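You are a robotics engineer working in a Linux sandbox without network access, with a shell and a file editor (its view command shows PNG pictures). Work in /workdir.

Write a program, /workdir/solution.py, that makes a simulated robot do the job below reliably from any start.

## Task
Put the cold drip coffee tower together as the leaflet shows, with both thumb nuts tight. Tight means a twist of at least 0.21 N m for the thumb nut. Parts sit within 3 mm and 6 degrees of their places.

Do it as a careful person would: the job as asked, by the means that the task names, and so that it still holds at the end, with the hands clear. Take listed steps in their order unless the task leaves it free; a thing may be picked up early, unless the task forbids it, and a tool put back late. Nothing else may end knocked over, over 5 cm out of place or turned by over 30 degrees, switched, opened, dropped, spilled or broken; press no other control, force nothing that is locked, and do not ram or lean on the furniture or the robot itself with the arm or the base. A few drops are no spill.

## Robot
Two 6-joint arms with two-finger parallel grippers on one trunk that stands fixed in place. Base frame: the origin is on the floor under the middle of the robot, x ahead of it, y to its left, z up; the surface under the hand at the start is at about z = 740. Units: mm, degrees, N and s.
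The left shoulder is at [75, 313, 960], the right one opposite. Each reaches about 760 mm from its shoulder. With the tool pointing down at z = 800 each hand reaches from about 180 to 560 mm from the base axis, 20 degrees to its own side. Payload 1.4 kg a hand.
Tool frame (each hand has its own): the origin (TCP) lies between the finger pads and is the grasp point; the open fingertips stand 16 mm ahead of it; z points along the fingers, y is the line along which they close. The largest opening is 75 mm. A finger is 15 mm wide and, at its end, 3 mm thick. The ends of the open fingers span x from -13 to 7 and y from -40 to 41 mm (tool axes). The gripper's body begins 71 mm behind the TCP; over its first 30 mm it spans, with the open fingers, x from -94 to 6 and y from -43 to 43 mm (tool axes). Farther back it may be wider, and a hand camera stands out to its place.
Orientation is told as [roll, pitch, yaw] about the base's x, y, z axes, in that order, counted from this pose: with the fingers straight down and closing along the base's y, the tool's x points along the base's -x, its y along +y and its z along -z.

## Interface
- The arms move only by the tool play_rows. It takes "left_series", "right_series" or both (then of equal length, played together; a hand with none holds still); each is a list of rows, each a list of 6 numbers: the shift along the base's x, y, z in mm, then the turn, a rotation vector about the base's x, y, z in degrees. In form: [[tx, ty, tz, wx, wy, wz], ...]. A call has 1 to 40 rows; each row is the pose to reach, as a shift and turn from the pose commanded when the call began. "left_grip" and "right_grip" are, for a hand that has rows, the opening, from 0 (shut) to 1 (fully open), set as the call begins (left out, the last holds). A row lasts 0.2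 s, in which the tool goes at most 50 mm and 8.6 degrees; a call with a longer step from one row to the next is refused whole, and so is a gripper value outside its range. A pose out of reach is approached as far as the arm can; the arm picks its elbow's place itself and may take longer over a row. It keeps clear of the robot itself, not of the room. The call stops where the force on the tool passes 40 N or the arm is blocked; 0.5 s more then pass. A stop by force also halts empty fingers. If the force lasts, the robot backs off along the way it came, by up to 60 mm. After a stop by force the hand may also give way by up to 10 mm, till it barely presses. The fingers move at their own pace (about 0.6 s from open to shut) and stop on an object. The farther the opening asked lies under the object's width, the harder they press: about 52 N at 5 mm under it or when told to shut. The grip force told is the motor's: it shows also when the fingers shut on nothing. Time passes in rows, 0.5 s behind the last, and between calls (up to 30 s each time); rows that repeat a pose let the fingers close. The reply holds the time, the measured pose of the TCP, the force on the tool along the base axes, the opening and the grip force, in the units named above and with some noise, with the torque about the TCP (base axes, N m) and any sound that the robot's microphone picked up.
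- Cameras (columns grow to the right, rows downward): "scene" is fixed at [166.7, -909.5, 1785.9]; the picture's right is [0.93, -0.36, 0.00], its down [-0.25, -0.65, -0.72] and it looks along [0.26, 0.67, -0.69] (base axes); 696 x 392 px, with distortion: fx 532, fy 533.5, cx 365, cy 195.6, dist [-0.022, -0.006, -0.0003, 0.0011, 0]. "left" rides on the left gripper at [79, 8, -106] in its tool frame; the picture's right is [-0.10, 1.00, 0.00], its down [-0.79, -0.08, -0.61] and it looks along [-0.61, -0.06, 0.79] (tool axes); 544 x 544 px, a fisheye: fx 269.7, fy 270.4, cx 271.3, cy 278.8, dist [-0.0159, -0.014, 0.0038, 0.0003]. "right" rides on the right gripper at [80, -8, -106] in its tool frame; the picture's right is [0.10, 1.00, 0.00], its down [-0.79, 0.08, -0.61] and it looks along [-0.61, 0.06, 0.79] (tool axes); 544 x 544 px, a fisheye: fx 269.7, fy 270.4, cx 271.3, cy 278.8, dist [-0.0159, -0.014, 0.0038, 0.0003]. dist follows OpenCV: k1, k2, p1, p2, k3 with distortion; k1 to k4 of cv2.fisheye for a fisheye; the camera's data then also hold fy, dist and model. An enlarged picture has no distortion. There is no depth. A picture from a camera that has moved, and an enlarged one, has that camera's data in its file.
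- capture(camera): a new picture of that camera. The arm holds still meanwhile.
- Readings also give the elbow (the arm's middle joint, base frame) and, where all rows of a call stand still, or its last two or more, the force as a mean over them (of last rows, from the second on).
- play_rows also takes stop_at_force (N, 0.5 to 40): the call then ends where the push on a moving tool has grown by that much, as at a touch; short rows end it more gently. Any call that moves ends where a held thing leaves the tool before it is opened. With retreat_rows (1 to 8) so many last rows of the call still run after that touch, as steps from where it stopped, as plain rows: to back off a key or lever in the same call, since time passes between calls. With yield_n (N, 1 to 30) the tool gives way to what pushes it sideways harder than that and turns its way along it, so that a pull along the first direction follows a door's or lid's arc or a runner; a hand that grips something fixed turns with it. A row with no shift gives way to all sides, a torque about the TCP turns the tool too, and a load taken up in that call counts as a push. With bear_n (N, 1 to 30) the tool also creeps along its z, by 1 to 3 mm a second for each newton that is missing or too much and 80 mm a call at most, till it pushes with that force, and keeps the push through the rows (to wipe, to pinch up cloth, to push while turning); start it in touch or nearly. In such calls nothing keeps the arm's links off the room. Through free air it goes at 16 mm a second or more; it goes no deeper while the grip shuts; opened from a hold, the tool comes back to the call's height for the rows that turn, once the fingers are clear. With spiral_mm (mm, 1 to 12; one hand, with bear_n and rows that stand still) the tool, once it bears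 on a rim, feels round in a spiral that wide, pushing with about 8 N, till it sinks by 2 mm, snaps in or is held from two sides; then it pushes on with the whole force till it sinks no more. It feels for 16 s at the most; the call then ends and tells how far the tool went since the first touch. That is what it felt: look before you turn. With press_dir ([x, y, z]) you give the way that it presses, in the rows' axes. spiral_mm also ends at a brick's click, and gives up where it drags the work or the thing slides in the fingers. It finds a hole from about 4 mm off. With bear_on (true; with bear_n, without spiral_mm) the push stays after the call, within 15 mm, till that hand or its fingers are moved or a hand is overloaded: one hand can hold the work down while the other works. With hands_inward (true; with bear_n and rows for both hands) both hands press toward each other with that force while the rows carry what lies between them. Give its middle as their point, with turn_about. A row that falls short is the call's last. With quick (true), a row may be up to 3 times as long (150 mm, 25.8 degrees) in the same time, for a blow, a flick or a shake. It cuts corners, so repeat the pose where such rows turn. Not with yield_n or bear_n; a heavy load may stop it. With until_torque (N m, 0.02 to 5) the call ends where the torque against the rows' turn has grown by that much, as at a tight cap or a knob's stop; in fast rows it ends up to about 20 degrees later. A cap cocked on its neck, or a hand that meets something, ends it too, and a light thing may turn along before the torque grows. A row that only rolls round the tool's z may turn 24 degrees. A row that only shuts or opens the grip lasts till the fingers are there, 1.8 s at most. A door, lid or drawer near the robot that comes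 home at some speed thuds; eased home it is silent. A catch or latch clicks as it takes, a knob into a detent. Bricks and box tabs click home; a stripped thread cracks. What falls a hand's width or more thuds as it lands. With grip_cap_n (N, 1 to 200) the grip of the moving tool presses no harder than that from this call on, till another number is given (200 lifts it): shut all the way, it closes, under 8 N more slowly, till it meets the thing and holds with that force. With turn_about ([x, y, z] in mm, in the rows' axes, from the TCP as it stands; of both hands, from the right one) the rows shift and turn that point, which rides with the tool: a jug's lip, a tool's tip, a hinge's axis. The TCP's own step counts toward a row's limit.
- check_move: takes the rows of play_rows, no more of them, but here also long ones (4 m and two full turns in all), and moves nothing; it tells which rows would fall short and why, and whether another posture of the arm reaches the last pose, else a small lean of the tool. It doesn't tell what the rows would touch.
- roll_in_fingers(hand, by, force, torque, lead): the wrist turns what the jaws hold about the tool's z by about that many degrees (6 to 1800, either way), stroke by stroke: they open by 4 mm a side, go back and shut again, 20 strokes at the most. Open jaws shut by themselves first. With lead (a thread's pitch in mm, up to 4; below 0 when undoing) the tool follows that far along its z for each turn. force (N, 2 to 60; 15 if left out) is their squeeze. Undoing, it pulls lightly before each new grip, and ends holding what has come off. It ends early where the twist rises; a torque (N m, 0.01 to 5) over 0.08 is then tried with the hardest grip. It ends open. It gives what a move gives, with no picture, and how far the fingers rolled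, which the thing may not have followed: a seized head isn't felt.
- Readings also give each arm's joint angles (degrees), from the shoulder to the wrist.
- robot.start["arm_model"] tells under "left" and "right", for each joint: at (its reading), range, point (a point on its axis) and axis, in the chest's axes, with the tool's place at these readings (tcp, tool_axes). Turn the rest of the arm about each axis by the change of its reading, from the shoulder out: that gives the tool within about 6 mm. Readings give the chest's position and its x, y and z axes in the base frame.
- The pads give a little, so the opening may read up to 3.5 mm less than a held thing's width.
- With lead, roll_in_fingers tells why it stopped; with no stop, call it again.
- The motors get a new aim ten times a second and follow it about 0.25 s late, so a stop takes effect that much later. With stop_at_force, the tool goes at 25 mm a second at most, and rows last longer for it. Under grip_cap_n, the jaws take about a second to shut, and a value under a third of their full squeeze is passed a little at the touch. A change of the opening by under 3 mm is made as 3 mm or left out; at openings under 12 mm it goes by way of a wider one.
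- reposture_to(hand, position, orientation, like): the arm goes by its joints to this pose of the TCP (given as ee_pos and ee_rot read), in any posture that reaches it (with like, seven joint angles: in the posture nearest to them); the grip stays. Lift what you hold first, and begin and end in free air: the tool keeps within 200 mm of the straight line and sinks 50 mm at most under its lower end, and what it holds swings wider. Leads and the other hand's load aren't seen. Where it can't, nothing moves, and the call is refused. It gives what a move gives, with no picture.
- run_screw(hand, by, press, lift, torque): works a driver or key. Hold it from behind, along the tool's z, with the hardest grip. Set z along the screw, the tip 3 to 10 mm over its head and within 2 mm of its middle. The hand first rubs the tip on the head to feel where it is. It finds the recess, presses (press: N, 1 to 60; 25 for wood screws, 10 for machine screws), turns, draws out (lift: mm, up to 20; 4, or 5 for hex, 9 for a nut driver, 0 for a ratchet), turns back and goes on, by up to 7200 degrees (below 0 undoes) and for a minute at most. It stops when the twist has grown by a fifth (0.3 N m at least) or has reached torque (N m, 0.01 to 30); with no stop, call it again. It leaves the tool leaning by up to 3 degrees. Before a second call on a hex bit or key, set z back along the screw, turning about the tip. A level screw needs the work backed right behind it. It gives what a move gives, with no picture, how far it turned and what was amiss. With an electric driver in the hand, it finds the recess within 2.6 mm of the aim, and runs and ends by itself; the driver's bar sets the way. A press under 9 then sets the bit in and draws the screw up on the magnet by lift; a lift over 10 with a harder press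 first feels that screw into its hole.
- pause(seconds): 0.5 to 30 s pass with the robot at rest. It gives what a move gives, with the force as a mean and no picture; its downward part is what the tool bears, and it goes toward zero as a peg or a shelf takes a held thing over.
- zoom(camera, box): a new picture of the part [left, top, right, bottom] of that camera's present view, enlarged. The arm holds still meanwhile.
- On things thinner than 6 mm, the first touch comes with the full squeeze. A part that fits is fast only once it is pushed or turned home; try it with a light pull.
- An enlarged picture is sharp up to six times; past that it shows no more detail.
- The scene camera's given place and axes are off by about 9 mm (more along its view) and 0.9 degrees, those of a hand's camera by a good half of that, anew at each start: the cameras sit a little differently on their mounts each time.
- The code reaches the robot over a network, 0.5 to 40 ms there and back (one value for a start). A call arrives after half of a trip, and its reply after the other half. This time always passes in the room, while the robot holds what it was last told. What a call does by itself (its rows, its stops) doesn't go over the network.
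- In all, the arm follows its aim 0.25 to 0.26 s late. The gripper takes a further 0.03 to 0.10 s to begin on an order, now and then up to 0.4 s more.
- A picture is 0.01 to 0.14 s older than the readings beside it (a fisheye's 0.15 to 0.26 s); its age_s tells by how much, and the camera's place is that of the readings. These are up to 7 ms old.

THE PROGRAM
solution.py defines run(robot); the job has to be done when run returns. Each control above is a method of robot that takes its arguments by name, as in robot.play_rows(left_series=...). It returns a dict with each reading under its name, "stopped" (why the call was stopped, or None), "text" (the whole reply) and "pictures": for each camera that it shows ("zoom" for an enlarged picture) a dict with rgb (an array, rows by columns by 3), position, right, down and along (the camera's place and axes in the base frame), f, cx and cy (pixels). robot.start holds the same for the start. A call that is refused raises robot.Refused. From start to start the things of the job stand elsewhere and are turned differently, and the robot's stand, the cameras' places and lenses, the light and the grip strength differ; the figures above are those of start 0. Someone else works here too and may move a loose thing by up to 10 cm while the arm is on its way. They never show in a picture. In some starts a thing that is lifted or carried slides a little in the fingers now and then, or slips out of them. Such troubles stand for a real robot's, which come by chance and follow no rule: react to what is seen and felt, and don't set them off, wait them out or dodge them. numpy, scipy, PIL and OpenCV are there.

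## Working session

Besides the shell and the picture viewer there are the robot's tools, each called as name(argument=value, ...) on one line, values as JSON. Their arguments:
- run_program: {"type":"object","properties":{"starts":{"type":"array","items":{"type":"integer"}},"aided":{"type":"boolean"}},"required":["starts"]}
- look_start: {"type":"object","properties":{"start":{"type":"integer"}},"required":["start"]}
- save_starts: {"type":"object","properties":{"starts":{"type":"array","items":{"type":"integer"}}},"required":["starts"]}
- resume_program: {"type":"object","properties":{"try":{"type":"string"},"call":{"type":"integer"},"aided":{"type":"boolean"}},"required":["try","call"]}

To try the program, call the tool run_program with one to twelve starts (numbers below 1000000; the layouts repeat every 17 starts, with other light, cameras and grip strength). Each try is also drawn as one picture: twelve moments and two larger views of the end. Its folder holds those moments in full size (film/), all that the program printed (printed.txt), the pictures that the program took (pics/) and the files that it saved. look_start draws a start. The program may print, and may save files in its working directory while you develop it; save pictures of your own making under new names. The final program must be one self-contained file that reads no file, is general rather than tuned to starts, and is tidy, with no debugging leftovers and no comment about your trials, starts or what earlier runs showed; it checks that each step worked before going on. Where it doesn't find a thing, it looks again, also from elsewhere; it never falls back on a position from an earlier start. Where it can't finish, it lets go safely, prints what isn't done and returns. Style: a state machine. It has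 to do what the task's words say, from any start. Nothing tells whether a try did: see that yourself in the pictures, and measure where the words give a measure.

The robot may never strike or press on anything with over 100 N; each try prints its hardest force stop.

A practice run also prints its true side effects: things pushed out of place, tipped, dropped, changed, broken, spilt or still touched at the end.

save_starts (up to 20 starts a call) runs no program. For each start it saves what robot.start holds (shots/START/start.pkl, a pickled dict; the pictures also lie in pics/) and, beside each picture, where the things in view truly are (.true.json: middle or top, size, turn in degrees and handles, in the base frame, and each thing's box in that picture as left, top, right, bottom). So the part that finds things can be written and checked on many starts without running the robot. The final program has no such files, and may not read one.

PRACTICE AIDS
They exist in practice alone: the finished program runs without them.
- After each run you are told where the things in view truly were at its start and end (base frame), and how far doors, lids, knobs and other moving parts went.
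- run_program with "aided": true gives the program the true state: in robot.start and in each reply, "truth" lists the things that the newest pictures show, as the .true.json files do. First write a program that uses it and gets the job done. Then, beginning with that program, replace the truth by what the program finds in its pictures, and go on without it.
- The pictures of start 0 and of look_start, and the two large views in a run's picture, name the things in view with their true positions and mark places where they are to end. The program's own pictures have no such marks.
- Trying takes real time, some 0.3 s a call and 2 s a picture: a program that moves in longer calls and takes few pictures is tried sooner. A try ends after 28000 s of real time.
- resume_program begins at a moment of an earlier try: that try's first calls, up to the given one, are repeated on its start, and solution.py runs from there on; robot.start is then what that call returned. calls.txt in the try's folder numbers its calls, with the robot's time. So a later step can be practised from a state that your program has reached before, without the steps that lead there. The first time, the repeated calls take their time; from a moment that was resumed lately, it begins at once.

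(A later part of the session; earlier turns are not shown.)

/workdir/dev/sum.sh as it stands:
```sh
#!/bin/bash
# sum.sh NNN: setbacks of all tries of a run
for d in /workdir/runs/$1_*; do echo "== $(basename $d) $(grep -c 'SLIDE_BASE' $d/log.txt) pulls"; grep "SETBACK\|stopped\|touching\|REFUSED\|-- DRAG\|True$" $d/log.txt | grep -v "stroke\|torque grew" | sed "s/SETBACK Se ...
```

run_program(starts=[67,84,51,54,55,56])

```text
start 67: the program ran to its end; ended at 1581 s after 1535 calls; force stops 0; side effects: none; picture: runs/044_start67/film.png
truly, at the start (base frame, mm): dripper base middle [430.0, 44.0, 853.0], turned -83.0 degrees; pillar sleeve middle [420.0, 350.0, 791.0], turned -90.0 degrees; pillar sleeve middle [420.0, -270.0, 791.0], turned -90.0 degrees; dripper shelf middle [626.0, 173.0, 754.0], turned -84.0 degrees; pillar sleeve middle [420.0, 280.0, 791.0], turned -90.0 degrees; pillar sleeve middle [420.0, -200.0, 791.0], turned -90.0 degrees; dripper shelf middle [496.0, 402.0, 753.0], turned -89.0 degrees; small carafe middle [490.0, -122.0, 781.0], turned 144.0 degrees; filter cup middle [696.0, -263.0, 767.0], turned -97.0 degrees; coffee sieve middle [440.0, -324.0, 769.0], turned 86.0 degrees; dripper tank middle [599.0, -165.0, 789.0], turned 21.0 degrees; knobbed lid middle [552.0, -265.0, 763.0], turned 4.0 degrees; thumb nut middle [449.0, 237.0, 756.0], turned -53.0 degrees; thumb nut middle [484.0, -196.0, 756.0], turned -105.0 degrees; dripper frame board middle [520.0, 280.0, 753.0], turned -90.0 degrees; dripper cup board middle [520.0, -200.0, 753.0], turned -90.0 degrees
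truly, at the end (base frame, mm): dripper base middle [318.0, 11.0, 853.0], turned -79.0 degrees; pillar sleeve middle [305.0, 81.0, 903.0], turned -139.0 degrees; pillar sleeve middle [331.0, -60.0, 903.0], turned -42.0 degrees; dripper shelf middle [318.0, 11.0, 952.0], turned -79.0 degrees; pillar sleeve middle [305.0, 81.0, 805.0], turned 161.0 degrees; pillar sleeve middle [331.0, -60.0, 805.0], turned 14.0 degrees; dripper shelf middle [318.0, 11.0, 854.0], turned -79.0 degrees; small carafe middle [318.0, 10.0, 795.0], turned 126.0 degrees; filter cup middle [318.0, 13.0, 866.0], turned -113.0 degrees; coffee sieve middle [319.0, 13.0, 888.0], turned 171.0 degrees; dripper tank middle [319.0, 11.0, 977.0], turned 53.0 degrees; knobbed lid middle [320.0, 11.0, 1025.0], turned 48.0 degrees; thumb nut middle [304.0, 81.0, 966.0], turned 61.0 degrees; thumb nut middle [331.0, -60.0, 966.0], turned 71.0 degrees; dripper frame board middle [520.0, 280.0, 753.0], turned -90.0 degrees; dripper cup board middle [520.0, -200.0, 753.0], turned -90.0 degrees

start 84: the program ran to its end; ended at 1592 s after 1465 calls; force stops 0; side effects: none; picture: runs/044_start84/film.png
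truly, at the start (base frame, mm): dripper base middle [430.0, 44.0, 853.0], turned -83.0 degrees; pillar sleeve middle [420.0, 350.0, 791.0], turned -90.0 degrees; pillar sleeve middle [420.0, -270.0, 791.0], turned -90.0 degrees; dripper shelf middle [626.0, 173.0, 754.0], turned -84.0 degrees; pillar sleeve middle [420.0, 280.0, 791.0], turned -90.0 degrees; pillar sleeve middle [420.0, -200.0, 791.0], turned -90.0 degrees; dripper shelf middle [496.0, 402.0, 753.0], turned -89.0 degrees; small carafe middle [490.0, -122.0, 781.0], turned 144.0 degrees; filter cup middle [696.0, -263.0, 767.0], turned -97.0 degrees; coffee sieve middle [440.0, -324.0, 769.0], turned 86.0 degrees; dripper tank middle [599.0, -165.0, 789.0], turned 21.0 degrees; knobbed lid middle [552.0, -265.0, 763.0], turned 4.0 degrees; thumb nut middle [449.0, 237.0, 756.0], turned -53.0 degrees; thumb nut middle [484.0, -196.0, 756.0], turned -105.0 degrees; dripper frame board middle [520.0, 280.0, 753.0], turned -90.0 degrees; dripper cup board middle [520.0, -200.0, 753.0], turned -90.0 degrees
truly, at the end (base frame, mm): dripper base middle [313.0, 4.0, 853.0], turned -83.0 degrees; pillar sleeve middle [305.0, 76.0, 903.0], turned -144.0 degrees; pillar sleeve middle [322.0, -67.0, 903.0], turned -52.0 degrees; dripper shelf middle [313.0, 4.0, 952.0], turned -83.0 degrees; pillar sleeve middle [305.0, 76.0, 805.0], turned 147.0 degrees; pillar sleeve middle [322.0, -67.0, 805.0], turned 9.0 degrees; dripper shelf middle [313.0, 4.0, 854.0], turned -83.0 degrees; small carafe middle [314.0, 3.0, 795.0], turned 129.0 degrees; filter cup middle [314.0, 4.0, 866.0], turned -138.0 degrees; coffee sieve middle [314.0, 4.0, 888.0], turned 171.0 degrees; dripper tank middle [314.0, 5.0, 977.0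], turned 59.0 degrees; knobbed lid middle [315.0, 5.0, 1025.0], turned 50.0 degrees; thumb nut middle [304.0, 76.0, 966.0], turned 57.0 degrees; thumb nut middle [321.0, -67.0, 966.0], turned 65.0 degrees; dripper frame board middle [520.0, 280.0, 753.0], turned -90.0 degrees; dripper cup board middle [520.0, -200.0, 753.0], turned -90.0 degrees

start 51: the program ran to its end; ended at 1723 s after 1595 calls; force stops 0; side effects: none; picture: runs/044_start51/film.png
truly, at the start (base frame, mm): dripper base middle [457.0, -9.0, 853.0], turned 156.0 degrees; pillar sleeve middle [468.0, 311.0, 791.0], turned -89.0 degrees; pillar sleeve middle [451.0, -326.0, 791.0], turned -88.0 degrees; dripper shelf middle [708.0, 332.0, 753.0], turned 107.0 degrees; pillar sleeve middle [469.0, 241.0, 791.0], turned -89.0 degrees; pillar sleeve middle [449.0, -256.0, 791.0], turned -88.0 degrees; dripper shelf middle [569.0, 243.0, 754.0], turned -90.0 degrees; small carafe middle [560.0, -350.0, 781.0], turned -39.0 degrees; filter cup middle [541.0, -180.0, 776.0], turned -85.0 degrees; coffee sieve middle [589.0, -251.0, 772.0], turned -88.0 degrees; dripper tank middle [665.0, -161.0, 789.0], turned -121.0 degrees; knobbed lid middle [506.0, -262.0, 763.0], turned 4.0 degrees; thumb nut middle [447.0, 177.0, 756.0], turned 152.0 degrees; thumb nut middle [650.0, -234.0, 756.0], turned -11.0 degrees; dripper cup board middle [549.0, -253.0, 753.0], turned -88.0 degrees
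truly, at the end (base frame, mm): dripper base middle [330.0, 7.0, 853.0], turned 94.0 degrees; pillar sleeve middle [326.0, 79.0, 903.0], turned -128.0 degrees; pillar sleeve middle [335.0, -65.0, 903.0], turned 0.0 degrees; dripper shelf middle [330.0, 7.0, 952.0], turned 94.0 degrees; pillar sleeve middle [325.0, 79.0, 805.0], turned 165.0 degrees; pillar sleeve middle [335.0, -64.0, 805.0], turned 10.0 degrees; dripper shelf middle [330.0, 8.0, 854.0], turned -86.0 degrees; small carafe middle [330.0, 8.0, 795.0], turned -27.0 degrees; filter cup middle [331.0, 8.0, 866.0], turned -96.0 degrees; coffee sieve middle [330.0, 9.0, 888.0], turned -48.0 degrees; dripper tank middle [331.0, 8.0, 977.0], turned -79.0 degrees; knobbed lid middle [332.0, 8.0, 1025.0], turned 47.0 degrees; thumb nut middle [325.0, 79.0, 966.0], turned -91.0 degrees; thumb nut middle [335.0, -65.0, 966.0], turned 108.0 degrees; dripper cup board middle [549.0, -253.0, 753.0], turned -88.0 degrees; dripper frame board middle [569.0, 243.0, 753.0], turned -89.0 degrees

start 54: the program ran to its end; ended at 1828 s after 1743 calls; force stops 0; side effects: none; picture: runs/044_start54/film.png
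truly, at the start (base frame, mm): dripper base middle [489.0, -52.0, 853.0], turned -95.0 degrees; pillar sleeve middle [388.0, 255.0, 791.0], turned -90.0 degrees; pillar sleeve middle [430.0, -384.0, 791.0], turned -92.0 degrees; dripper shelf middle [609.0, 274.0, 754.0], turned 86.0 degrees; pillar sleeve middle [388.0, 185.0, 791.0], turned -90.0 degrees; pillar sleeve middle [432.0, -314.0, 791.0], turned -92.0 degrees; dripper shelf middle [488.0, 186.0, 754.0], turned -91.0 degrees; small carafe middle [524.0, -252.0, 781.0], turned -92.0 degrees; filter cup middle [634.0, -409.0, 776.0], turned -48.0 degrees; coffee sieve middle [572.0, -318.0, 772.0], turned -92.0 degrees; dripper tank middle [656.0, -264.0, 789.0], turned 23.0 degrees; knobbed lid middle [527.0, -397.0, 763.0], turned -158.0 degrees; thumb nut middle [605.0, 63.0, 753.0], turned 4.0 degrees; thumb nut middle [500.0, -316.0, 756.0], turned 23.0 degrees; dripper frame board middle [488.0, 186.0, 753.0], turned -90.0 degrees; dripper cup board middle [532.0, -317.0, 753.0], turned -92.0 degrees
truly, at the end (base frame, mm): dripper base middle [324.0, -16.0, 853.0], turned -100.0 degrees; pillar sleeve middle [336.0, 54.0, 903.0], turned -132.0 degrees; pillar sleeve middle [312.0, -87.0, 805.0], turned -32.0 degrees; dripper shelf middle [324.0, -17.0, 952.0], turned 80.0 degrees; pillar sleeve middle [336.0, 55.0, 805.0], turned 177.0 degrees; pillar sleeve middle [312.0, -88.0, 903.0], turned -50.0 degrees; dripper shelf middle [324.0, -16.0, 854.0], turned -100.0 degrees; small carafe middle [324.0, -16.0, 795.0], turned -100.0 degrees; filter cup middle [324.0, -15.0, 866.0], turned -41.0 degrees; coffee sieve middle [323.0, -16.0, 888.0], turned -56.0 degrees; dripper tank middle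 [324.0, -15.0, 977.0], turned 66.0 degrees; knobbed lid middle [324.0, -15.0, 1025.0], turned -101.0 degrees; thumb nut middle [336.0, 55.0, 966.0], turned 64.0 degrees; thumb nut middle [312.0, -87.0, 966.0], turned -158.0 degrees; dripper cup board middle [532.0, -319.0, 753.0], turned -91.0 degrees; dripper frame board middle [489.0, 190.0, 753.0], turned -90.0 degrees

start 55: the program ran to its end; ended at 2342 s after 3128 calls; force stops 4, the hardest at 50 N; side effects: none; picture: runs/044_start55/film.png
truly, at the start (base frame, mm): dripper base middle [499.0, 115.0, 853.0], turned -15.0 degrees; pillar sleeve middle [408.0, 392.0, 791.0], turned -79.0 degrees; pillar sleeve middle [428.0, -243.0, 791.0], turned -90.0 degrees; dripper shelf middle [613.0, 362.0, 754.0], turned -77.0 degrees; pillar sleeve middle [422.0, 324.0, 791.0], turned -79.0 degrees; pillar sleeve middle [428.0, -173.0, 791.0], turned -90.0 degrees; dripper shelf middle [520.0, 343.0, 754.0], turned -80.0 degrees; small carafe middle [508.0, -80.0, 781.0], turned -72.0 degrees; filter cup middle [649.0, -219.0, 776.0], turned -162.0 degrees; coffee sieve middle [568.0, -173.0, 772.0], turned -90.0 degrees; dripper tank middle [648.0, -97.0, 789.0], turned -31.0 degrees; knobbed lid middle [498.0, -274.0, 763.0], turned 75.0 degrees; thumb nut middle [388.0, 259.0, 751.0], turned 151.0 degrees; thumb nut middle [372.0, -27.0, 748.0], turned -120.0 degrees; dripper frame board middle [520.0, 343.0, 753.0], turned -79.0 degrees; dripper cup board middle [528.0, -173.0, 753.0], turned -90.0 degrees
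truly, at the end (base frame, mm): dripper base middle [317.0, 0.0, 853.0], turned -91.0 degrees; pillar sleeve middle [318.0, 72.0, 903.0], turned -170.0 degrees; pillar sleeve middle [316.0, -71.0, 805.0], turned -38.0 degrees; dripper shelf middle [613.0, 361.0, 754.0], turned -76.0 degrees; pillar sleeve middle [328.0, 56.0, 903.0], turned -170.0 degrees; dripper shelf middle [317.0, 1.0, 854.0], turned -91.0 degrees; small carafe middle [316.0, 0.0, 795.0], turned -82.0 degrees; filter cup middle [318.0, 0.0, 866.0], turned 149.0 degrees; coffee sieve middle [318.0, 1.0, 888.0], turned -55.0 degrees; dripper tank middle [480.0, 34.0, 781.0], turned 6.0 degrees; knobbed lid middle [502.0, -291.0, 763.0], turned 80.0 degrees; thumb nut middle [389.0, 259.0, 751.0], turned 152.0 degrees; thumb nut middle [414.0, -396.0, 748.0], turned 178.0 degrees; dripper frame board middle [520.0, 342.0, 753.0], turned -79.0 degrees; dripper cup board middle [523.0, -188.0, 753.0], turned -84.0 degrees
Not done: sleeve (it is out of reach)
Not done: shelf (it is out of reach)
Not done: thumb nut (it is out of reach)
Not done: thumb nut (it is out of reach)
Not done: tank (it is out of reach)
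Not done: lid (it is out of reach)

start 56: the program ran to its end; ended at 1736 s after 1590 calls; force stops 0; side effects: none; picture: runs/044_start56/film.png
truly, at the start (base frame, mm): dripper base middle [462.0, -70.0, 853.0], turned 98.0 degrees; pillar sleeve middle [418.0, 247.0, 791.0], turned -92.0 degrees; pillar sleeve middle [420.0, -370.0, 791.0], turned -90.0 degrees; dripper shelf middle [663.0, 246.0, 753.0], turned -27.0 degrees; pillar sleeve middle [415.0, 177.0, 791.0], turned -92.0 degrees; pillar sleeve middle [420.0, -300.0, 791.0], turned -90.0 degrees; dripper shelf middle [515.0, 173.0, 754.0], turned -93.0 degrees; small carafe middle [510.0, -235.0, 781.0], turned -90.0 degrees; filter cup middle [643.0, -453.0, 766.0], turned 18.0 degrees; coffee sieve middle [560.0, -300.0, 772.0], turned -90.0 degrees; dripper tank middle [692.0, -266.0, 781.0], turned 125.0 degrees; knobbed lid middle [523.0, -417.0, 762.0], turned -114.0 degrees; thumb nut middle [385.0, 136.0, 756.0], turned 24.0 degrees; thumb nut middle [391.0, -421.0, 751.0], turned -13.0 degrees; dripper frame board middle [515.0, 173.0, 753.0], turned -92.0 degrees; dripper cup board middle [520.0, -300.0, 753.0], turned -90.0 degrees
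truly, at the end (base frame, mm): dripper base middle [313.0, 1.0, 853.0], turned 85.0 degrees; pillar sleeve middle [320.0, 72.0, 805.0], turned -109.0 degrees; pillar sleeve middle [306.0, -71.0, 903.0], turned -40.0 degrees; dripper shelf middle [313.0, 1.0, 952.0], turned -96.0 degrees; pillar sleeve middle [320.0, 73.0, 903.0], turned -130.0 degrees; pillar sleeve middle [306.0, -71.0, 805.0], turned 31.0 degrees; dripper shelf middle [313.0, 1.0, 854.0], turned -95.0 degrees; small carafe middle [313.0, 1.0, 795.0], turned -100.0 degrees; filter cup middle [314.0, 0.0, 866.0], turned 115.0 degrees; coffee sieve middle [315.0, 1.0, 888.0], turned -60.0 degrees; dripper tank middle [314.0, 2.0, 977.0], turned -159.0 degrees; knobbed lid middle [314.0, 2.0, 1025.0], turned -12.0 degrees; thumb nut middle [319.0, 72.0, 966.0], turned -136.0 degrees; thumb nut middle [306.0, -71.0, 966.0], turned -174.0 degrees; dripper cup board middle [520.0, -300.0, 753.0], turned -90.0 degrees; dripper frame board middle [509.0, 189.0, 753.0], turned -98.0 degrees
```

```bash
cd /workdir; bash dev/sum.sh 044 2>&1 | cut -c1-200 | head -90
```

```text
== 044_start51 2 pulls
[763 636s] -- DRAG
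[772 650s] touching [-6.8 -1.1 -8.9 -0.4 2.2 0.4] [-0.5 -0.5 -1. -0.1 0.2 0.1]
[1187 1214s] 'the thumb nut has not caught the thread') 
[1228 1258s] 'the thumb nut has not caught the thread') 
== 044_start54 2 pulls
[391 313s] 'the sleeve has turned too far in the fingers') 
[436 355s] touching [-9.3 1.5 -7.7 0.2 1.7 -0.3] [-2. -0.1 -1.5 -0.1 0.5 -0.2]
[1255 1214s] move thumb nut 50.92 [604.5 65.4 753.8] 90.64 to [409. 399. 753.8] 90.0 True
[1278 1265s] move thumb nut 26.94 [400. 399. 753.8] 90.0 to [400. 401.3 742.4] 15.0 True
== 044_start55 6 pulls
[117 34s] move thumb nut 15.82 [361.8 -28.5 749.] 0.24 to [400. -399. 740.] 0.0 True
[210 186s] 'the carafe is not where it was') 
[318 256s] 'the sleeve has moved') 
[328 272s] 'the fingers have missed the sleeve') 
[644 521s] 'the tower is not where it was') 
[792 668s] 'the tower is not where it was') 
[832 703s] 'the sleeve has turned too far in the fingers') 
[949 834s] move sleeve 33.5 [414.8 398.4 791.6] 4.21 to [457. 15. 740.] 0.0 True
[1036 939s] stopped play_rows stopped in row 9 (left hand): the force on the tool passed its limit at 47 N (the readings are from 
[1036 939s] 'the left hand was stopped') 
[1093 999s] stopped play_rows stopped in row 5 (left hand): the force on the tool passed its limit at 47 N (the readings are from 
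[1093 999s] 'the left hand was stopped') 
[1116 1012s] 'the tower is not where it was') 
[1356 1198s] stopped play_rows stopped in row 9 (right hand): the force on the tool passed its limit at 44 N (the readings are fro
[1356 1198s] 'the right hand was stopped') 
[1412 1238s] stopped play_rows stopped in row 6 (right hand): the force on the tool passed its limit at 50 N (the readings are fro
[1412 1238s] 'the right hand was stopped') 
[1460 1283s] stopped play_rows stopped in row 7 (right hand): the held thing left the tool; the commanded pose is now the measured
[1460 1283s] 'the sleeve has slipped out of the fingers') 
[1489 1296s] move sleeve 31.32 [290.8 -303.8 750.6] 89.16 to [270.5 -346.2 750.] 90.0 True
[1751 1567s] stopped play_rows stopped in row 6 (right hand): the held thing left the tool; the commanded pose is now the measured
[1751 1567s] 'the filter cup has slipped out of the fingers') 
[1958 1685s] 'the sieve is not where it was') 
[2049 1748s] 'the sleeve is not where it was') 
[2242 1887s] 'the sleeve is not where it was') 
[2484 2006s] 'the sleeve is not where it was') 
[2632 2070s] 'the sleeve is not where it was') 
[2655 2082s] move tank 16.07 [636.9 -101.9 793.] 0.22 to [469. 33. 740.] 0.0 True
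[2679 2122s] 'the sleeve is not where it was') 
[2908 2232s] 'the sleeve has moved') 
[2916 2243s] 'the sleeve is not where it was') 
== 044_start56 2 pulls
[117 34s] move thumb nut 16.45 [382.7 134.2 758.3] 2.53 to [292. 270. 740.] 0.0 True
[283 236s] 'the left hand was stopped') 
[296 257s] 'the fingers have missed the sleeve') 
[554 475s] move filter cup 30.77 [640.9 -456.5 768.1] 69.04 to [478. -78.1 756.9] 70.0 True
[583 540s] 'the filter cup has moved') 
[726 641s] 'the sleeve is not where it was') 
[946 821s] 'the shelf has slipped out of the fingers') 
== 044_start67 2 pulls
[480 382s] move filter cup 29.92 [698.4 -266.6 767.7] 70.46 to [277. -296. 756.9] 70.0 True
[893 706s] 'the thumb nut is not where it was') 
== 044_start84 2 pulls
[460 382s] move filter cup 30.96 [695.7 -259.9 767.8] 69.8 to [478. -6.1 756.9] 70.0 True
```

View /workdir/runs/044_start55/film.png

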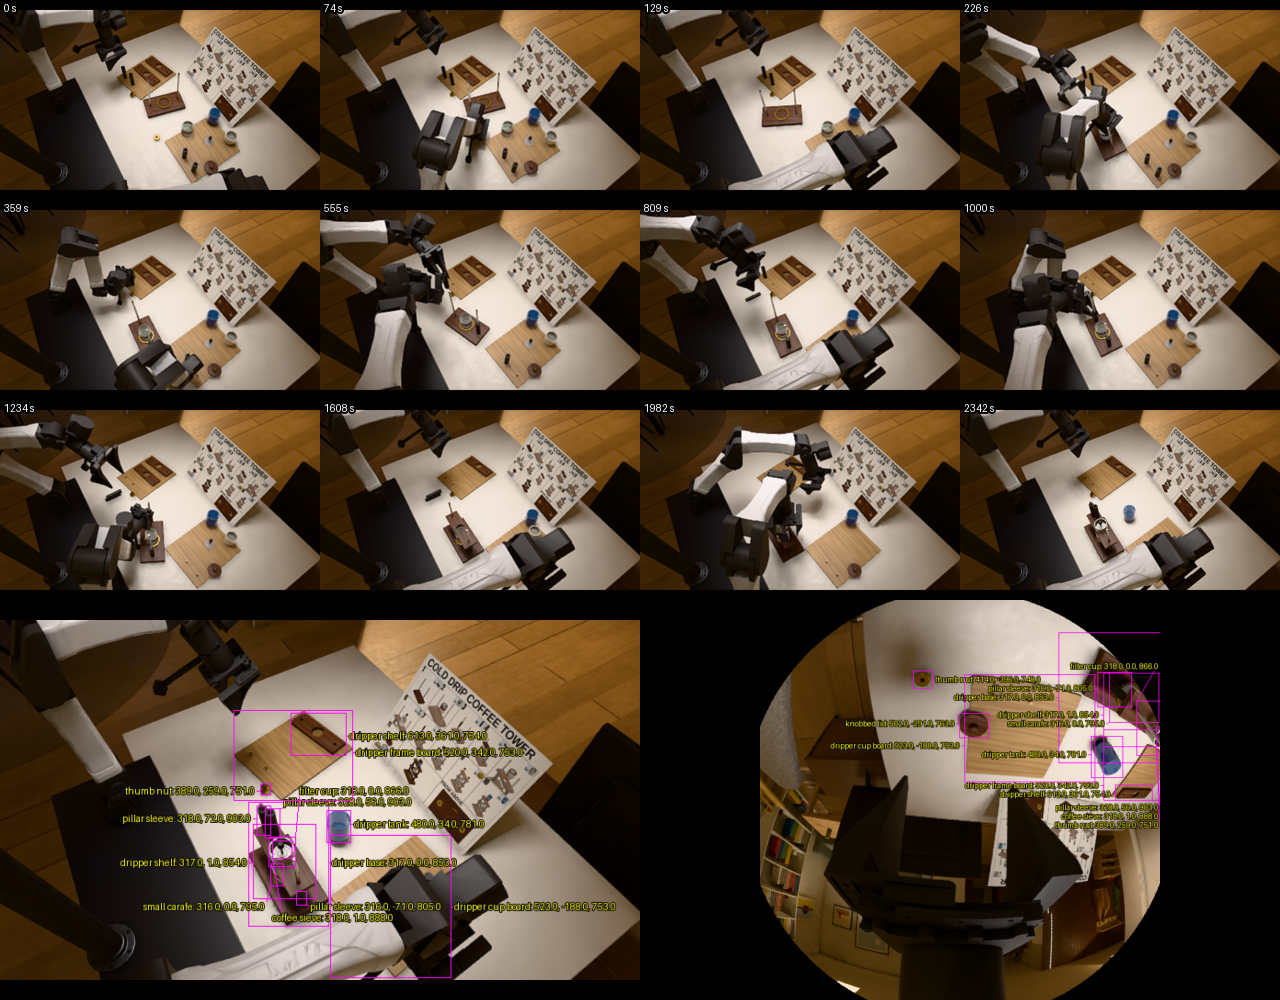

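```bash
cd /workdir && cat dev/at.sh; bash dev/at.sh 044_start55 200 1130 | cut -c1-190 | head -150
```

```text
#!/bin/bash
# at.sh run from to [all]: log lines of these calls
f='s\] base [lr]\|s\] tower'; [ -n "$4" ] && f='^$'
awk -F'[][ ]' -v a=$2 -v b=$3 '/^\[[0-9]+ [0-9]+s\]/{n=$2} n>=a && n<=b' /workdir/runs/$1/log.txt | grep -v "$f" | sed 's/  */ /g; s/\[ /[/g; s/ \]/]/g; s/-0\.\([] ]\)/0\1/g; s/\.\([] ]\)/\1/g' | cut -c1-170
[201 178s] search base right 0.58
[206 182s] -- CHOOSE
[206 182s] -- TAKE
[206 182s] move carafe 6.68 [497.8 -83.1 781.1] 0.29 to [322.7 -3.7 762] 0.0 False
[210 186s] take carafe right pitch 10.0 0.42 1.0 [-11 -14.6 5.6 0.8 2.3 11.3] [28.4 58.1 58.1 50.2 3.4 -0.2]
[210 186s] SETBACK Setback('the carafe is not where it was') 
[210 186s] -- RECOVER
[211 187s] -- CHOOSE
[211 187s] -- SEARCH
[232 195s] found carafe 0.58 [485.2 -99.4 781.3] 0.6 -61.6
[232 195s] -- CHOOSE
[232 195s] -- TAKE
[232 195s] move carafe 6.75 [485.2 -99.4 781.3] 0.6 to [322.7 -3.7 762] 0.0 False
[236 200s] take carafe right pitch 20.0 0.65 1.0 [-3.7 -0.9 2 0.4 -0.7 1.3] [27.2 43.7 85.7 26.9 1.5 -6.1]
[239 204s] arrived [-0.3 -0.4 1.7 0 0 0]
[240 206s] gripped 54.7 [0.1 -0.2 0.3 0 -0.2 0]
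[241 208s] -- LINE_UP
[269 222s] held [0.68, 0.62] [0.84, 0.54] [-3.3 -0.6 -0.5 -0.1 0.6] [1.4 0.2 0.3] [-3.2 5.4 -1.3] 54.7
[269 222s] line up [4.6 0 -22.6 -1.1 -0.2 0]
[284 230s] held [0.68, 0.73] [0.83, 0.37] [1.8 0.4 -0.9 -0.3 0.8] [-0.4 -0.3 1.2] [-0.7 1.9 0.2] 54.7
[284 230s] line up [-1.9 -0.7 0.5 0.4 -0.9 0]
[296 233s] held [0.68, 0.74] [0.82, 0.37] [0.2 0.1 -0.1 0 -0.1] [-0.7 -0.3 1.2] [-0.6 1.8 0.2] 54.7
[296 233s] line up [-0.1 -0.4 0.5 -0.2 0.2 0]
[296 233s] -- INSERT
[297 234s] down 3.0 [0.2 0.4 5.7] [0.9 -0.9 -3.5 -0.1 0.4 0.3] [0.1 -0.8 -0.2] 54.7
[298 236s] down 0.0 [0.4 0.5 4.7] [1.4 -1.4 -5.1 -0.1 0.7 0.2] [-0.5 -0.2 0] 54.7
[299 237s] down -4.0 [-1 0.9 -0.6] [1.8 -0.6 -3.6 -0.3 0.3 0.2] [-0.9 -1.4 -0.9] 54.7
[300 239s] down -12.4 [1 0 -7.1] [0.6 -1.5 -5.7 -0.2 0.3 -0.1] [0.5 -0.3 0.7] 54.7
[302 241s] seated [0.8 0.3 0] [0.4 -0.6 -3.3 -0.1 0 -0.1] [0.6 -0.4 1.8]
[304 244s] let go [0.5 1.4 2.8 0.5 -0.4 0]
[304 244s] -- CHECK
[314 244s] over [0.7, 0.7] [0.94, 0.52] [-0.8 0.5 1.2 0.1 0] [0.5 0.3 -0.2 -0.7 -0.1]
[314 244s] check carafe 0.7 [1 -0.3 -0.1] 0.09
[314 244s] -- CHOOSE
[314 244s] -- TAKE
[314 244s] move sleeve 7.43 [416.4 -175.8 791] 0.2 to [318 -75.9 762] 0.0 False
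[318 256s] take sleeve right pitch 72.0 0.63 1.0 [-21.9 -1.1 -9.2 -0.7 -6.5 -0.5] [37.6 29.1 155.1 -73.3 43.9 13.4]
[318 256s] SETBACK Setback('the sleeve has moved') 
[318 256s] -- RECOVER
[319 258s] -- CHOOSE
[319 258s] -- TAKE
[319 258s] move sleeve 9.42 [394.5 -176.9 791.9] 6.51 to [318 -75.9 762] 0.0 False
[323 264s] take sleeve right pitch 70.0 0.47 1.0 [-6.4 -1.1 18.9 4.2 2.5 0.8] [3.9 28.2 161.1 -77.3 -42.8 -26.6]
[325 267s] arrived [0.3 0.2 -0.1 0 -0.1 -0.2]
[326 268s] gripped 0.0 [1.1 0 -0.4 0.1 -0.1 -0.2]
[328 272s] SETBACK Setback('the fingers have missed the sleeve') 
[328 272s] -- RECOVER
[329 273s] -- CHOOSE
[329 273s] -- SEARCH
[352 285s] found sleeve 0.82 [420.1 -266.4 791.2] 1.12 -62.09
[352 285s] -- CHOOSE
[352 285s] -- TAKE
[352 285s] move sleeve 12.5 [420.1 -266.4 791.2] 1.12 to [318 -75.9 762] 0.0 False
[356 295s] take sleeve right pitch 60.0 0.88 1.0 [2 -2.8 -1 0.4 -1.2 -4] [-19.2 58 88 65.6 -49.7 47.6]
[359 299s] arrived [-0.3 0.1 1.3 0 -0.1 0.1]
[360 300s] gripped 19.0 [-0.5 0.3 0.4 0.1 0.1 -0.1]
[361 302s] -- LINE_UP
[374 309s] held [0.85, 0.72] [0.53, 0.88] [-0.2 -0.3 0.7 0 0.7] [-0.7 0.1 -0.8] [-0.2 6 1.2] 19.0
[374 309s] line up [-3.7 8.6 -16.5 1.3 -2.8 0]
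[387 315s] held [0.83, 0.75] [0.53, 0.97] [-0.2 1 -2.8 0 -0.1] [-0.5 -0.7 1.5] [-0.5 4.8 2.5] 19.0
[387 315s] line up [-0.7 -1.6 5.1 0.2 -0.6 0]
[399 319s] held [0.83, 0.74] [0.53, 0.93] [-0.3 -0.2 0.6 0.1 0] [-0.2 -0.4 0.7] [-0.7 4.2 2.1] 19.0
[399 319s] line up [-0.3 0.7 -1.9 -0.2 0.1 0]
[399 319s] -- INSERT
[400 321s] down 3 [0.3 -2.5 5] [-1.2 0 -2.3 -0.4 0.7 0.1] [0.6 0 0.8] 19.0
[401 322s] down 0 [-0.5 0.1 1.2] [-1.1 0.9 -1.4 -0.6 0.5 0.2] [0.2 -0.6 0.3] 19.0
[402 324s] down -4 [-0.2 -0.3 -2.7] [-1.3 1 -1.5 -0.5 0.6 0.3] [-1.8 -0.9 0.2] 19.0
[403 325s] down -9 [-0.2 -0.6 -7.4] [-1.5 1.3 -1.6 -0.4 0.8 0.1] [-0.6 -0.2 -0.6] 19.0
[405 327s] down -14 [0 -1.7 -13.2] [-1.2 0.2 -0.9 0.1 0.5 0.2] [-0.6 -0.4 1.3] 19.4
[406 329s] down -19 [-0.1 -1.9 -18.3] [-2 0.7 -0.7 0.2 0.3 0.2] [-0.5 -0.5 0.2] 19.4
[407 330s] down -26 [-0.4 -1.6 -25.3] [-0.9 0.6 -0.7 0.2 0.7 0.1] [0.5 0.5 0.8] 19.4
[408 333s] down -70.5 [-0.1 -2.1 -68.5] [-1.9 1 -2.1 0 0.7 0.2] [0.3 -0.7 -0.7] 19.4
[409 335s] down -115.0 [-0.1 -2.5 -113.4] [-2.1 0.8 -1.7 0 0.6 0.2] [0.1 -0.8 1.3] 19.4
[410 338s] down -159.5 [-0.6 -3.4 -159.4] [-3.3 1.4 -0.1 0.2 0.6 0.4] [0.7 -1.6 0.6] 19.4
[411 341s] down -209 [0.6 -3.3 -201.6] [-3.7 2 -7.5 -1.2 0.4 0.5] [-0.7 -5.4 2.8] 19.6
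[413 343s] seated [0.4 -3.4 3] [-0.6 0.2 -3.4 0 -0.1 0.3] [-0.7 -2.3 0.1]
[415 346s] let go [1.6 -2.6 -1.2 0.2 0 0]
[415 346s] -- CHECK
[428 346s] over [0.71, 0.74] [0.94, 0.92] [0.1 -3.1 3.6 1.3 -0.7] [-0.6 2.5 2 0.5 -1.9]
[428 346s] check sleeve 0.74 [0.8 0.1 -3] 2.64
[428 346s] -- CHOOSE
[428 346s] -- TAKE
[428 346s] move sleeve 7.69 [414.5 322.2 791] 0.08 to [322.7 73.1 762] 0.0 False
[432 355s] take sleeve left pitch 72.0 0.78 0.99 [1.9 -2.4 4.7 2.1 -3.5 -0.4] [-17.4 28.8 152.9 -58.8 -56.1 -23.7]
[434 359s] arrived [0.9 0 0.2 -0.2 -0.2 -0.1]
[435 360s] gripped 18.0 [1.5 -0.4 1 -0.3 -0.6 0]
[436 363s] -- LINE_UP
[450 375s] held [0.89, 0.87] [0.73, 0.66] [-2.2 -3 -2.2 4 1.6] [-0.2 -0.1 -1.5] [4 2.9 -1.3] 18.0
[450 375s] line up [0 -5.2 -19.7 -3.6 -3 0]
[461 380s] held [0.88, 0.82] [0.72, 0.78] [0.8 -1.4 0.1 0.1 0] [-0.8 3.3 -1.1] [3.4 2.4 -0.7] 18.0
[461 380s] line up [1.3 5.1 0.6 -0.3 -0.1 0]
[475 386s] held [0.88, 0.83] [0.73, 0.79] [-0.9 -0.7 -0.4 0.5 0] [-0.7 2.8 -1.1] [3.4 2.6 -0.9] 18.0
[475 386s] line up [0.1 -8.8 -1.6 0.2 0 0]
[496 393s] held [0.86, 0.85] [0.76, 0.74] [0.1 2.2 -0.8 -0.6 -0.2] [-0.2 0.7 -0.6] [1 0.7 0.2] 18.0
[496 393s] line up [-8.5 6.4 2.6 0.2 0 0]
[510 400s] held [0.86, 0.85] [0.73, 0.75] [-0.3 -0.9 -0.1 0.1 0] [-0.4 1.7 -0.2] [0 0 0.4] 18.0
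[510 400s] line up [0 -1.3 0.5 0 -0.2 0]
[513 404s] -- INSERT
[514 405s] down 3 [0.9 -1.4 2.7] [0.2 0.3 0.1 0 -0.1 0.1] [-0.2 -0.1 0.6] 18.0
[515 406s] down 0 [1.4 -1.1 -0.9] [0.3 -0.2 0.8 -0.1 -0.4 0.1] [0.3 0.3 -0.1] 18.0
[516 407s] down -4 [1.5 -1.6 -4.8] [0.4 -0.6 0.8 -0.2 -0.1 0] [-0.2 -0.7 0.4] 18.0
[517 409s] down -9 [1.3 -2.5 -10.4] [-0.3 -0.4 1.2 -0.4 -0.1 0.1] [0.5 0.1 -0.7] 18.0
[519 411s] down -14 [1.3 -1.7 -14.4] [0.3 0.1 0.3 -0.1 0.3 0.1] [0.3 -0.8 0.7] 18.7
[520 412s] down -19 [1 -1.6 -18.5] [-0.1 -0.1 -0.6 -0.1 0.2 0.3] [-0.4 -0.1 0.4] 18.7
[521 414s] down -26 [0.7 -1.6 -25.7] [0 0.4 -0.4 -0.1 0.2 -0.1] [-1 -0.3 0.3] 18.7
[522 417s] down -70.5 [-0.4 -4.8 -65.7] [-1.8 1.7 -5 0.2 1.2 0.1] [-0.2 0.1 1] 18.9
[523 420s] down -115.0 [-2.7 -8.3 -109.2] [-4.9 2.8 -5.9 0.8 1.9 0.1] [1.6 -0.9 0.7] 18.4
[524 422s] down -159.5 [-3.2 -13.4 -149.8] [-9.1 3.3 -9.9 1.1 2.9 -0.1] [2 -1.8 0.7] 18.5
[525 424s] down -147.76 [-0.7 -8.2 -145.2] [-6.1 0.9 -2.6 0.4 1.7 -0.3] [2.6 -2.2 -1.3] 18.4
[526 433s] stirred [-0.8 -9.4 -150.5] [-6.4 0.9 -5.3 0.4 2 -0.3]
[527 434s] down -159.5 [-0.8 -10 -154.6] [-7 1.3 -5 0.4 2.1 -0.1] [2.7 -1.9 0.6] 18.4
[528 438s] down -209 [-1.9 -16.2 -198] [-11.9 1.8 -11.1 1 3.5 -0.6] [1.2 -2.1 1.1] 18.7
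[529 440s] down -195.99 [1 -10.6 -193.3] [-8.2 0 -2.8 0.1 1.7 -0.6] [3 -1.7 -1.9] 18.4
[530 448s] stirred [1.2 -9.7 -200.7] [-6.8 -0.4 -3.5 0 1.8 -0.6]
[531 450s] down -209 [-0.2 -11 -202] [-7.8 0.6 -7 0.6 2.5 -0.1] [0.1 1.6 3.1] 18.4
[533 453s] seated [0.3 -11.3 1.2] [-1.1 -0.7 -2.4 0.3 0 0.1] [-0.1 -0.8 2.1]
[535 456s] let go [-1.8 -0.8 -0.3 0.2 -0.5 0.2]
[535 456s] -- CHECK
[557 456s] over [0.85, 0.43] [0.93, 0.84] [0.4 -2.5 -0.9 -1.9 0] [6 4.8 82.8 -2.2 3.3]
[557 456s] check sleeve 0.85 [-0.5 -0.2 2.9] 1.74
[557 456s] -- RESEAT
[557 456s] -- TAKE
[557 456s] move sleeve 8.3 [332.3 71 807.9] 1.74 to [332.1 70.2 762] 0.0 False
[561 462s] take sleeve left pitch 72.0 0.86 0.9 [-4.1 -1.8 -3.1 -2.6 0.9 -0.8] [-19 25.5 152.9 -57.6 55.8 30]
[565 469s] arrived [-1 0.2 -0.1 -0.1 0.2 -0.4]
[566 470s] gripped 17.9 [0.7 0.1 -0.1 0.1 -0.3 0.1]
[566 470s] -- INSERT
[567 473s] down -209 [-2.2 3.5 -203.9] [4 0 -4.9 1.9 0.3 1.7] [-2.5 2.6 0.9] 17.7
[569 476s] seated [-4.7 2.3 -1] [0.1 -0.4 -3.4 0.8 -0.2 0.1] [-0.6 1.1 1.6]
[571 479s] let go [0.1 0.4 2.1 -0.2 -0.2 -0.2]
[571 479s] -- CHECK
[593 479s] over [0.75, 0.42] [0.93, 0.87] [0.3 -1.3 -1.7 -3.3 -0.2] [5.2 1.2 96.8 -3.3 4.8]
[593 479s] check sleeve 0.75 [-4.7 -1 3.8] 3.23
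[593 479s] -- RESEAT
[593 479s] -- TAKE
[593 479s] move sleeve 8.43 [333 67.4 808.8] 3.23 to [332.3 69.8 762] 0.0 False
[597 485s] take sleeve left pitch 72.0 0.84 0.94 [-4 1.6 -4.3 -0.1 0.9 0] [-18.2 26.7 150.9 -55.9 59.9 31.9]
[600 491s] arrived [0.3 0.6 1.6 0 -0.1 -0.2]
[601 492s] gripped 17.9 [2.1 -0.1 1 0.1 -0.6 0]
[601 492s] -- INSERT
[602 494s] down -209 [-2.3 1 -204.1] [2.1 0.4 -4.7 1.7 0.8 1.7] [-0.4 3.7 1.3] 17.9
[604 498s] seated [-5.2 -2.1 -2.9] [-0.3 -0.6 -3.8 0.8 -0.5 0.1] [1.2 1.4 2.2]
[606 501s] let go [0.3 0.7 1.2 0.2 -0.3 0.1]
[606 501s] -- CHECK
[622 501s] over [0.82, 0.53] [0.93, 0.74] [0.2 -1.4 -0.8 -2 0] [-1.2 4.9 109.7 -6.2 7.6]
[622 501s] check sleeve 0.82 [9.5 -0.2 19.4] 2.64
[622 501s] -- RESEAT
[622 501s] -- TAKE
[622 501s] move sleeve 8.59 [336.5 76.8 824.4] 2.64 to [335.5 69.3 762] 0.0 False
[626 507s] take sleeve left pitch 72.0 0.66 0.7 [-6.3 -7.5 -12.8 0.8 -1.1 0.2] [-16.5 21.2 132.8 0.7 65.9 65.7]
```

```bash
cd /workdir && cat src/70_hands*
```

```text
# ----------------------------------------------------------------------------------------------
# Handling: taking a thing, lining it up over its place, and letting it down.
# ----------------------------------------------------------------------------------------------

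def pushing(depth):
    """The lag with which the hand bears down lightly."""
    return np.array([0, 0, -depth, 0, 0, 0.0])


def stance(arm, x, y, z, course, pitch):
    """A pose on the arm's own side, given as for the left arm."""
    return pose(facing(course * arm.side, pitch), [x, y * arm.side, z])


PARKING = (370, 330, 1020, 0, 20)
CAUGHT_LAG = 11.0
SPREADING_FORCE = 15.0  # with much more, the tapered fingers climb out of a hole


class Hands:
    def __init__(self, room, eyes):
        self.room, self.eyes = room, eyes

    def travel(self, arm, joints, opening):
        """Takes a free way, if there is one. Empty fingers close before it and open after it."""
        narrow = min(arm.opening, opening)
        path = Space(self.room, arm, narrow).route(joints) if joint_room(joints) > 0 else None
        if path is None or not arm.may_play(arm.aims_along(path)):
            return False
        arm.claims = []
        arm.follow(path, opening=None if arm.held else narrow)
        if opening > narrow + 3:
            arm.grip(opening)
        return True

    @staticmethod
    def crowded(arm, tools):
        return min(between_arms(arm, tool) for tool in tools) < 2.5 * BETWEEN_ARMS

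    def go(self, arm, tool, opening=None, then=()):
        """Takes the hand to a pose. The other one makes room for it and for the poses to come."""
        joints, opening = arm.solve(tool), opening or arm.opening
        if self.crowded(arm, [tool, *then]) or not self.travel(arm, joints, opening):
            self.park(arm.twin)
            if not self.travel(arm, joints, opening):
                self.park(arm)
                if not self.travel(arm, joints, opening):
                    raise Setback("there is no free way")
        arm.claims = list(then)

    def visit(self, arm, tool):
        """Takes the hand to a pose if that is well clear of everything. Tells whether it could."""
        joints, opening = arm.solve(tool), arm.opening if arm.held else FULL_OPENING
        return (Space(self.room, arm, opening).gaps(joints[None])[0] > 14
                and self.travel(arm, joints, opening))

    def park(self, arm):
        parking = stance(arm, *PARKING)
        if norm(difference(parking, arm.tool)) > 20:
            if not self.travel(arm, arm.solve(parking), arm.opening if arm.held else FULL_OPENING):
                raise Setback("there is no free way")

    @staticmethod
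    def back_off(arm, tool):
        """Moves the hand straight toward a pose, as far as the arm reaches."""
        path = arm.line(tool)
        path = path[np.minimum.accumulate(joint_room(path)) > 0]
        if len(path):
            arm.follow(path, 0.4)

    def over_tower(self, arm, tool):
        """The pose straight over this one in which the hand and its load are higher than the tower."""
        lowest = apply(tool, hand_corners(arm.opening, arm.held))[:, 2].min()
        return raised(tool, max(self.room.tower_top + 18 - lowest, 0))

    def watch(self, arm, points, skip=(), across=None, from_above=False):
        """Takes the free hand to where its camera sees the points, if possible across a direction.

        Tells whether there is such a place.
        """
        middle = points.mean(0)
        slopes, distances = (([25, 38, 50, 62], [260, 320, 380, 450]) if from_above
                             else ([42, 55, 68, 80], [220, 260, 300, 350]))
        course, slope, distance = grid(heading(middle - arm.stand) + spaced(-45, 45, 15),
                                       slopes, distances).T
        axes = facing(course, slope - 20 - 10 * from_above)
        eyes = middle - facing(course, slope)[..., 2] * distance[:, None]
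        tools = np.vstack([arm.tool[None], pose(axes, eyes - axes @ arm.mount[:3, 3])])
        joints, eyes = arm.solve(tools), apply(tools, arm.mount[:3, 3])
        sight = unit(middle - eyes)
        costs = (strain(joints) / 2 + norm(eyes - middle) / 100
                 + abs(sight[:, 2] + 0.45 + 0.35 * from_above) * 2
                 + angle_between(sight, tools[:, :3, :3] @ [-0.3, 0, 0.95]).clip(15) / 8)
        if across is not None:
            costs += 3 * dot(sight, across) ** 2
        if from_above:
            costs += self.room.random.random(len(costs)) + 3 * (norm(eyes - eyes[0]) < 60)
        else:
            costs[0] -= 0.7
        space, ranked = Space(self.room, arm, FULL_OPENING), []
        things = [thing for thing in self.room.standing(skip) if norm(thing.middle - middle) < 300]
        for i in np.argsort(costs):
            if costs[i] == np.inf or (len(ranked) > 3 and costs[i] > min(ranked)[0]):
                break
            if space.gaps(joints[i:i + 1])[0] > 14 and (tools[i, 2, 3] > 880 or not from_above):
                hidden = (hand_hides(points, eyes[i], arm.twin.tool, arm.twin.opening)
                          | hand_hides(points, eyes[i], tools[i], FULL_OPENING))
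                for thing in things:
                    own = inverse(thing.pose)
                    hidden |= thing.shape.hides(apply(own, points), apply(own, eyes[i]))
                ranked.append((costs[i] + 5 * hidden.mean(), i))
        return any(i == 0 or self.travel(arm, joints[i], FULL_OPENING) for _, i in sorted(ranked)[:4])

    def watch_work(self, arm, place, skip):
        """Has the other hand watch the place that this one works at. Gives the arms that see it."""
        thing, middle = skip[0], apply(place, skip[0].shape.middle)
        points = apply(place, thing.shape.skin[::5])
        watching = self.watch(arm.twin, np.vstack([points, points - 40 * UP]), skip,
                              unit(middle - apply(arm.tool, arm.mount[:3, 3])))
        if not watching:
            self.park(arm.twin)
        return [arm, arm.twin] if watching else [arm]

    def views_of_tower(self, arms):
        return [self.eyes.view_of_tower(arm) for arm in arms[::-1]][::-1]

    def views_around(self, centre, radius):
        """Some views of the table around a point, from different sides."""
        points = centre * [1, 1, 0] + grid(*[spaced(-radius, radius, 20)] * 2, [TABLE + 20])
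        near, far = sorted(self.room.arms, key=lambda arm: norm(arm.stand - centre))
        views, across = [], None
        for arm in (near, far, near, near):
            if (len(views) < 3 and not arm.held and norm(arm.stand - centre) < 750
                    and self.watch(arm, points[::3], (), across, True)):
                views.append(self.eyes.view_of_table(arm, points))
                across = unit(centre - views[-1].eye)
        return views

    def reach_for(self, thing, move):
        """Has a last look at the thing and brings the open fingers to their grip."""
        arm, grip, shape = move.arm, move.grip, thing.shape
        thing.pose = move.take @ inverse(grip.pose)
        self.go(arm, looking(move.take, grip), grip.opening, [move.take])
        view = View(arm)
        fit = self.eyes.refit_near(view, thing, 14, 4)
        log('take', shape.name, arm.name, 'pitch', angle_between(grip.pose[:3, 2], -UP), fit.quality, fit.in_sight,
            difference(fit.pose, thing.pose, shape.middle), arm.solve(move.take))
        if fit.quality < PLAIN_FIT:
            thing.lost = True
            raise Setback(f"the {shape.name} is not where it was")
        planned, thing.pose = thing.pose, nearest_turn(shape, fit.pose, thing.pose)
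        if norm(difference(thing.pose, planned, shape.middle) * [1, 1, 0.7, 1.5, 1.5, 1]) > 24:
            thing.pose = self.room.unsunk(shape, thing.pose)
            raise Setback(f"the {shape.name} has moved")
        take = thing.pose @ grip.pose
        arm.settle(take @ shift(grip.retreat), 2.5)
        arm.settle(take, 1.2, 8)
        log('arrived', difference(take, arm.tool))

    def take(self, thing, move, lift):
        arm, grip, shape = move.arm, move.grip, thing.shape
        self.reach_for(thing, move)
        before, inside = arm.tool, grip.opening < grip.width
        arm.grip(FULL_OPENING if inside else 0, grip_cap_n=SPREADING_FORCE if inside else 200)
        log('gripped', arm.opening, difference(arm.tool, before))
        if abs(arm.opening - grip.width + 1) > 4.5 or (inside and (arm.tool - before)[2, 3] > 4):
            arm.grip(grip.opening)
            arm.slide(looking(arm.tool, grip), 0.4, lag=pushing(0))
            thing.lost = True
            raise Setback(f"the fingers have missed the {shape.name}")
        thing.in_hand, thing.in_tower = inverse(arm.tool) @ thing.pose, None
        thing.grip, arm.held = grip, thing
        if lift:
            arm.slide(raised(arm.tool, lift), 0.3)

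    def drag(self, thing, move):
        """Pulls a shelf over the table with the fingertips in its hole."""
        arm = move.arm
        self.reach_for(thing, move)
        thing.lost = True
        arm.slide(shift((move.put - move.take)[:3, 3]) @ arm.tool, 0.2)
        thing.pose = move.goal.pose
        arm.slide(raised(arm.tool, 50), 0.4, lag=pushing(0))

    def tool_for(self, arm, place):
        """The pose of the hand that brings what it holds to the place."""
        thing = arm.held
        return nearest_turn(thing.shape, place, arm.tool @ thing.in_hand) @ inverse(thing.in_hand)

    @staticmethod
    def forget_held(arm):
        thing = arm.held
        thing.pose, thing.in_hand, arm.held = arm.tool @ thing.in_hand, None, None

    def let_go(self, arm):
        grip = arm.held.grip
        self.forget_held(arm)
        arm.grip(grip.opening, grip_cap_n=200)
        arm.slide(arm.tool @ shift(grip.retreat), 0.4, lag=pushing(0))
        log('let go', arm.lag)
        if grip.opening < grip.width and norm(arm.lag[:3]) > CAUGHT_LAG:
            self.rock_free(arm)

    @staticmethod
    def rock_free(arm):
        """Frees a fingertip that has bitten into the wall of a hole."""
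        arm.grip(1)
        for axis in [EX, EY, UP] * 5:
            turns = np.outer(5 * np.sin(np.arange(1, 13) * np.pi / 6), axis)
            arm.play(nudged(arm.aim, np.hstack([0 * turns, turns]), UP * FINGER_TIP))
            log('rocked', arm.lag, arm.force)
            if norm(arm.lag[:3]) < CAUGHT_LAG - 3:
                break

    def set_down(self, arm, place):
        """Puts the held thing on the table."""
        thing = arm.held
        tool = place @ inverse(thing.in_hand)
        self.go(arm, raised(tool, 40), then=[tool])
        self.eyes.measure_held([View(arm)], False)
        carry = arm.lag
        self.hold_at(arm, raised(place, 10))
        arm.slide(self.tool_for(arm, raised(place, -8)), 0.15, lag=carry)
        log('set down', (arm.tool @ thing.in_hand - place)[:3, 3], arm.lag - carry)
        arm.slide(arm.tool, 0.2, lag=pushing(2))
        self.let_go(arm)

    def line_up(self, arm, watchers, support, offset, height):
        """Holds the thing so high over its place, which is given in the support's axes.

        Gives the place as the arm has to aim at it.
        """
        eyes, thing = self.eyes, arm.held
        for round_ in range(5):
            views = self.views_of_tower(watchers)
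            if not eyes.measure_held(views, round_ > 0):
                raise Setback(f"the {thing.shape.name} cannot be made out in the fingers")
            seen = support.pose
            if support is not eyes.base:
                fit = eyes.measure(views, support, 0.7, 0.3)
                log('support', fit.quality, fit.in_sight, difference(fit.pose, support.pose, UP * support.shape.height))
                seen = fit.pose if fit.quality > PLAIN_FIT else seen
            place = arm.tool @ inverse(views[0].tool) @ seen @ shift(offset)
            tool = self.tool_for(arm, raised(place, height))
            miss = difference(tool, arm.tool, thing.in_hand[:3, 3])
            log('line up', miss)
            if norm(miss[:2]) < 0.8 and norm(miss[3:]) < 1.2 and abs(miss[2]) < 3.5:
                break
            if joint_room(arm.solve(np.array([tool, raised(tool, -height)]))).min() < 0:
                raise Setback(f"the {thing.shape.name} has turned too far in the fingers")
            if norm(miss[:2]) > 6 and miss[2] > -6:
                self.hold_at(arm, raised(place, height + 8))
            self.hold_at(arm, raised(place, height))
        return place

    def hold_at(self, arm, place):
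        """Brings the underside of the held thing to the place, as exactly as the arm can."""
        for _ in range(5):
            tool = self.tool_for(arm, place)
            miss = difference(tool, arm.tool, arm.held.in_hand[:3, 3])
            if norm(miss * [1, 1, 0.15, 0.4, 0.4, 0.6]) < 0.55:
                break
            arm.slide(tool, 0.3)

    def height_over(self, arm, place):
        return apply(inverse(place), apply(arm.tool, arm.held.in_hand[:3, 3]))

    @staticmethod
    def wiggle(arm, reach, sink):
        """Sinks while going to and fro, so that what meets a rim slides over it and finds its way in."""
        count = np.arange(1, 41)
        way = circle(5)[(count - 1) // 8] * np.sin(count * np.pi / 4)[:, None] * reach
        twist = 0 if arm.held.shape.round else reach / 3 * np.sin(count * np.pi * 0.3)
        steps = np.c_[way[:, :2], -sink * count / 40, 0 * way[:, :2], twist + 0 * count]
        arm.play(nudged(arm.aim, steps))

    def lower(self, arm, place, entry, force):
        """Lets the held thing down onto its place, which it enters at the height `entry`.

        Tells whether it got there. force is how many mm of lag may bear on it at the end.
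        """
        carry, self.eyes.pushed = arm.lag, 1.0

        def down_to(height, steer):
            lag = np.r_[arm.lag[:2], carry[2], arm.lag[3:]] if steer else carry
            arm.slide(self.tool_for(arm, raised(place, height)), 0.2, lag=lag)
            log('  down', height - entry, self.height_over(arm, place) - UP * entry, arm.lag - carry, arm.force, arm.opening)
            return self.height_over(arm, place)[2]

        reaches, begun = [2.5, 3.5, 5.0], entry - self.height_over(arm, place)[2]
        depths = [-3, 0, 4, 9, 14, 19, 26, *spaced(26, max(entry, 27), 45)[1:]]
        for depth in [depth for depth in depths if begun - 3 < depth < entry - 1] + [entry + 5]:
            if depth == 14 and arm.held.shape is SLEEVE:
                arm.grip(0, grip_cap_n=5)
            reached = down_to(entry - depth, depth < 10)
            while reached > max(entry - depth + 7, 2.5) and reaches:
                down_to(reached + 2, False)
                self.wiggle(arm, reaches.pop(0), 8)
                log('stirred', self.height_over(arm, place) - UP * entry, arm.lag - carry)
                reached = down_to(entry - depth, False)
            if reached > max(entry - depth + 7, 2.5):
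                break
        if reached < 8:
            arm.slide(self.tool_for(arm, place), 0.2, lag=pushing(force))
            reached = self.height_over(arm, place)[2]
        arm.slide(arm.tool, 0.2, lag=pushing(3) if reached < 8 else carry)
        log('seated', self.height_over(arm, place), arm.lag, arm.force)
        return reached < 8
```

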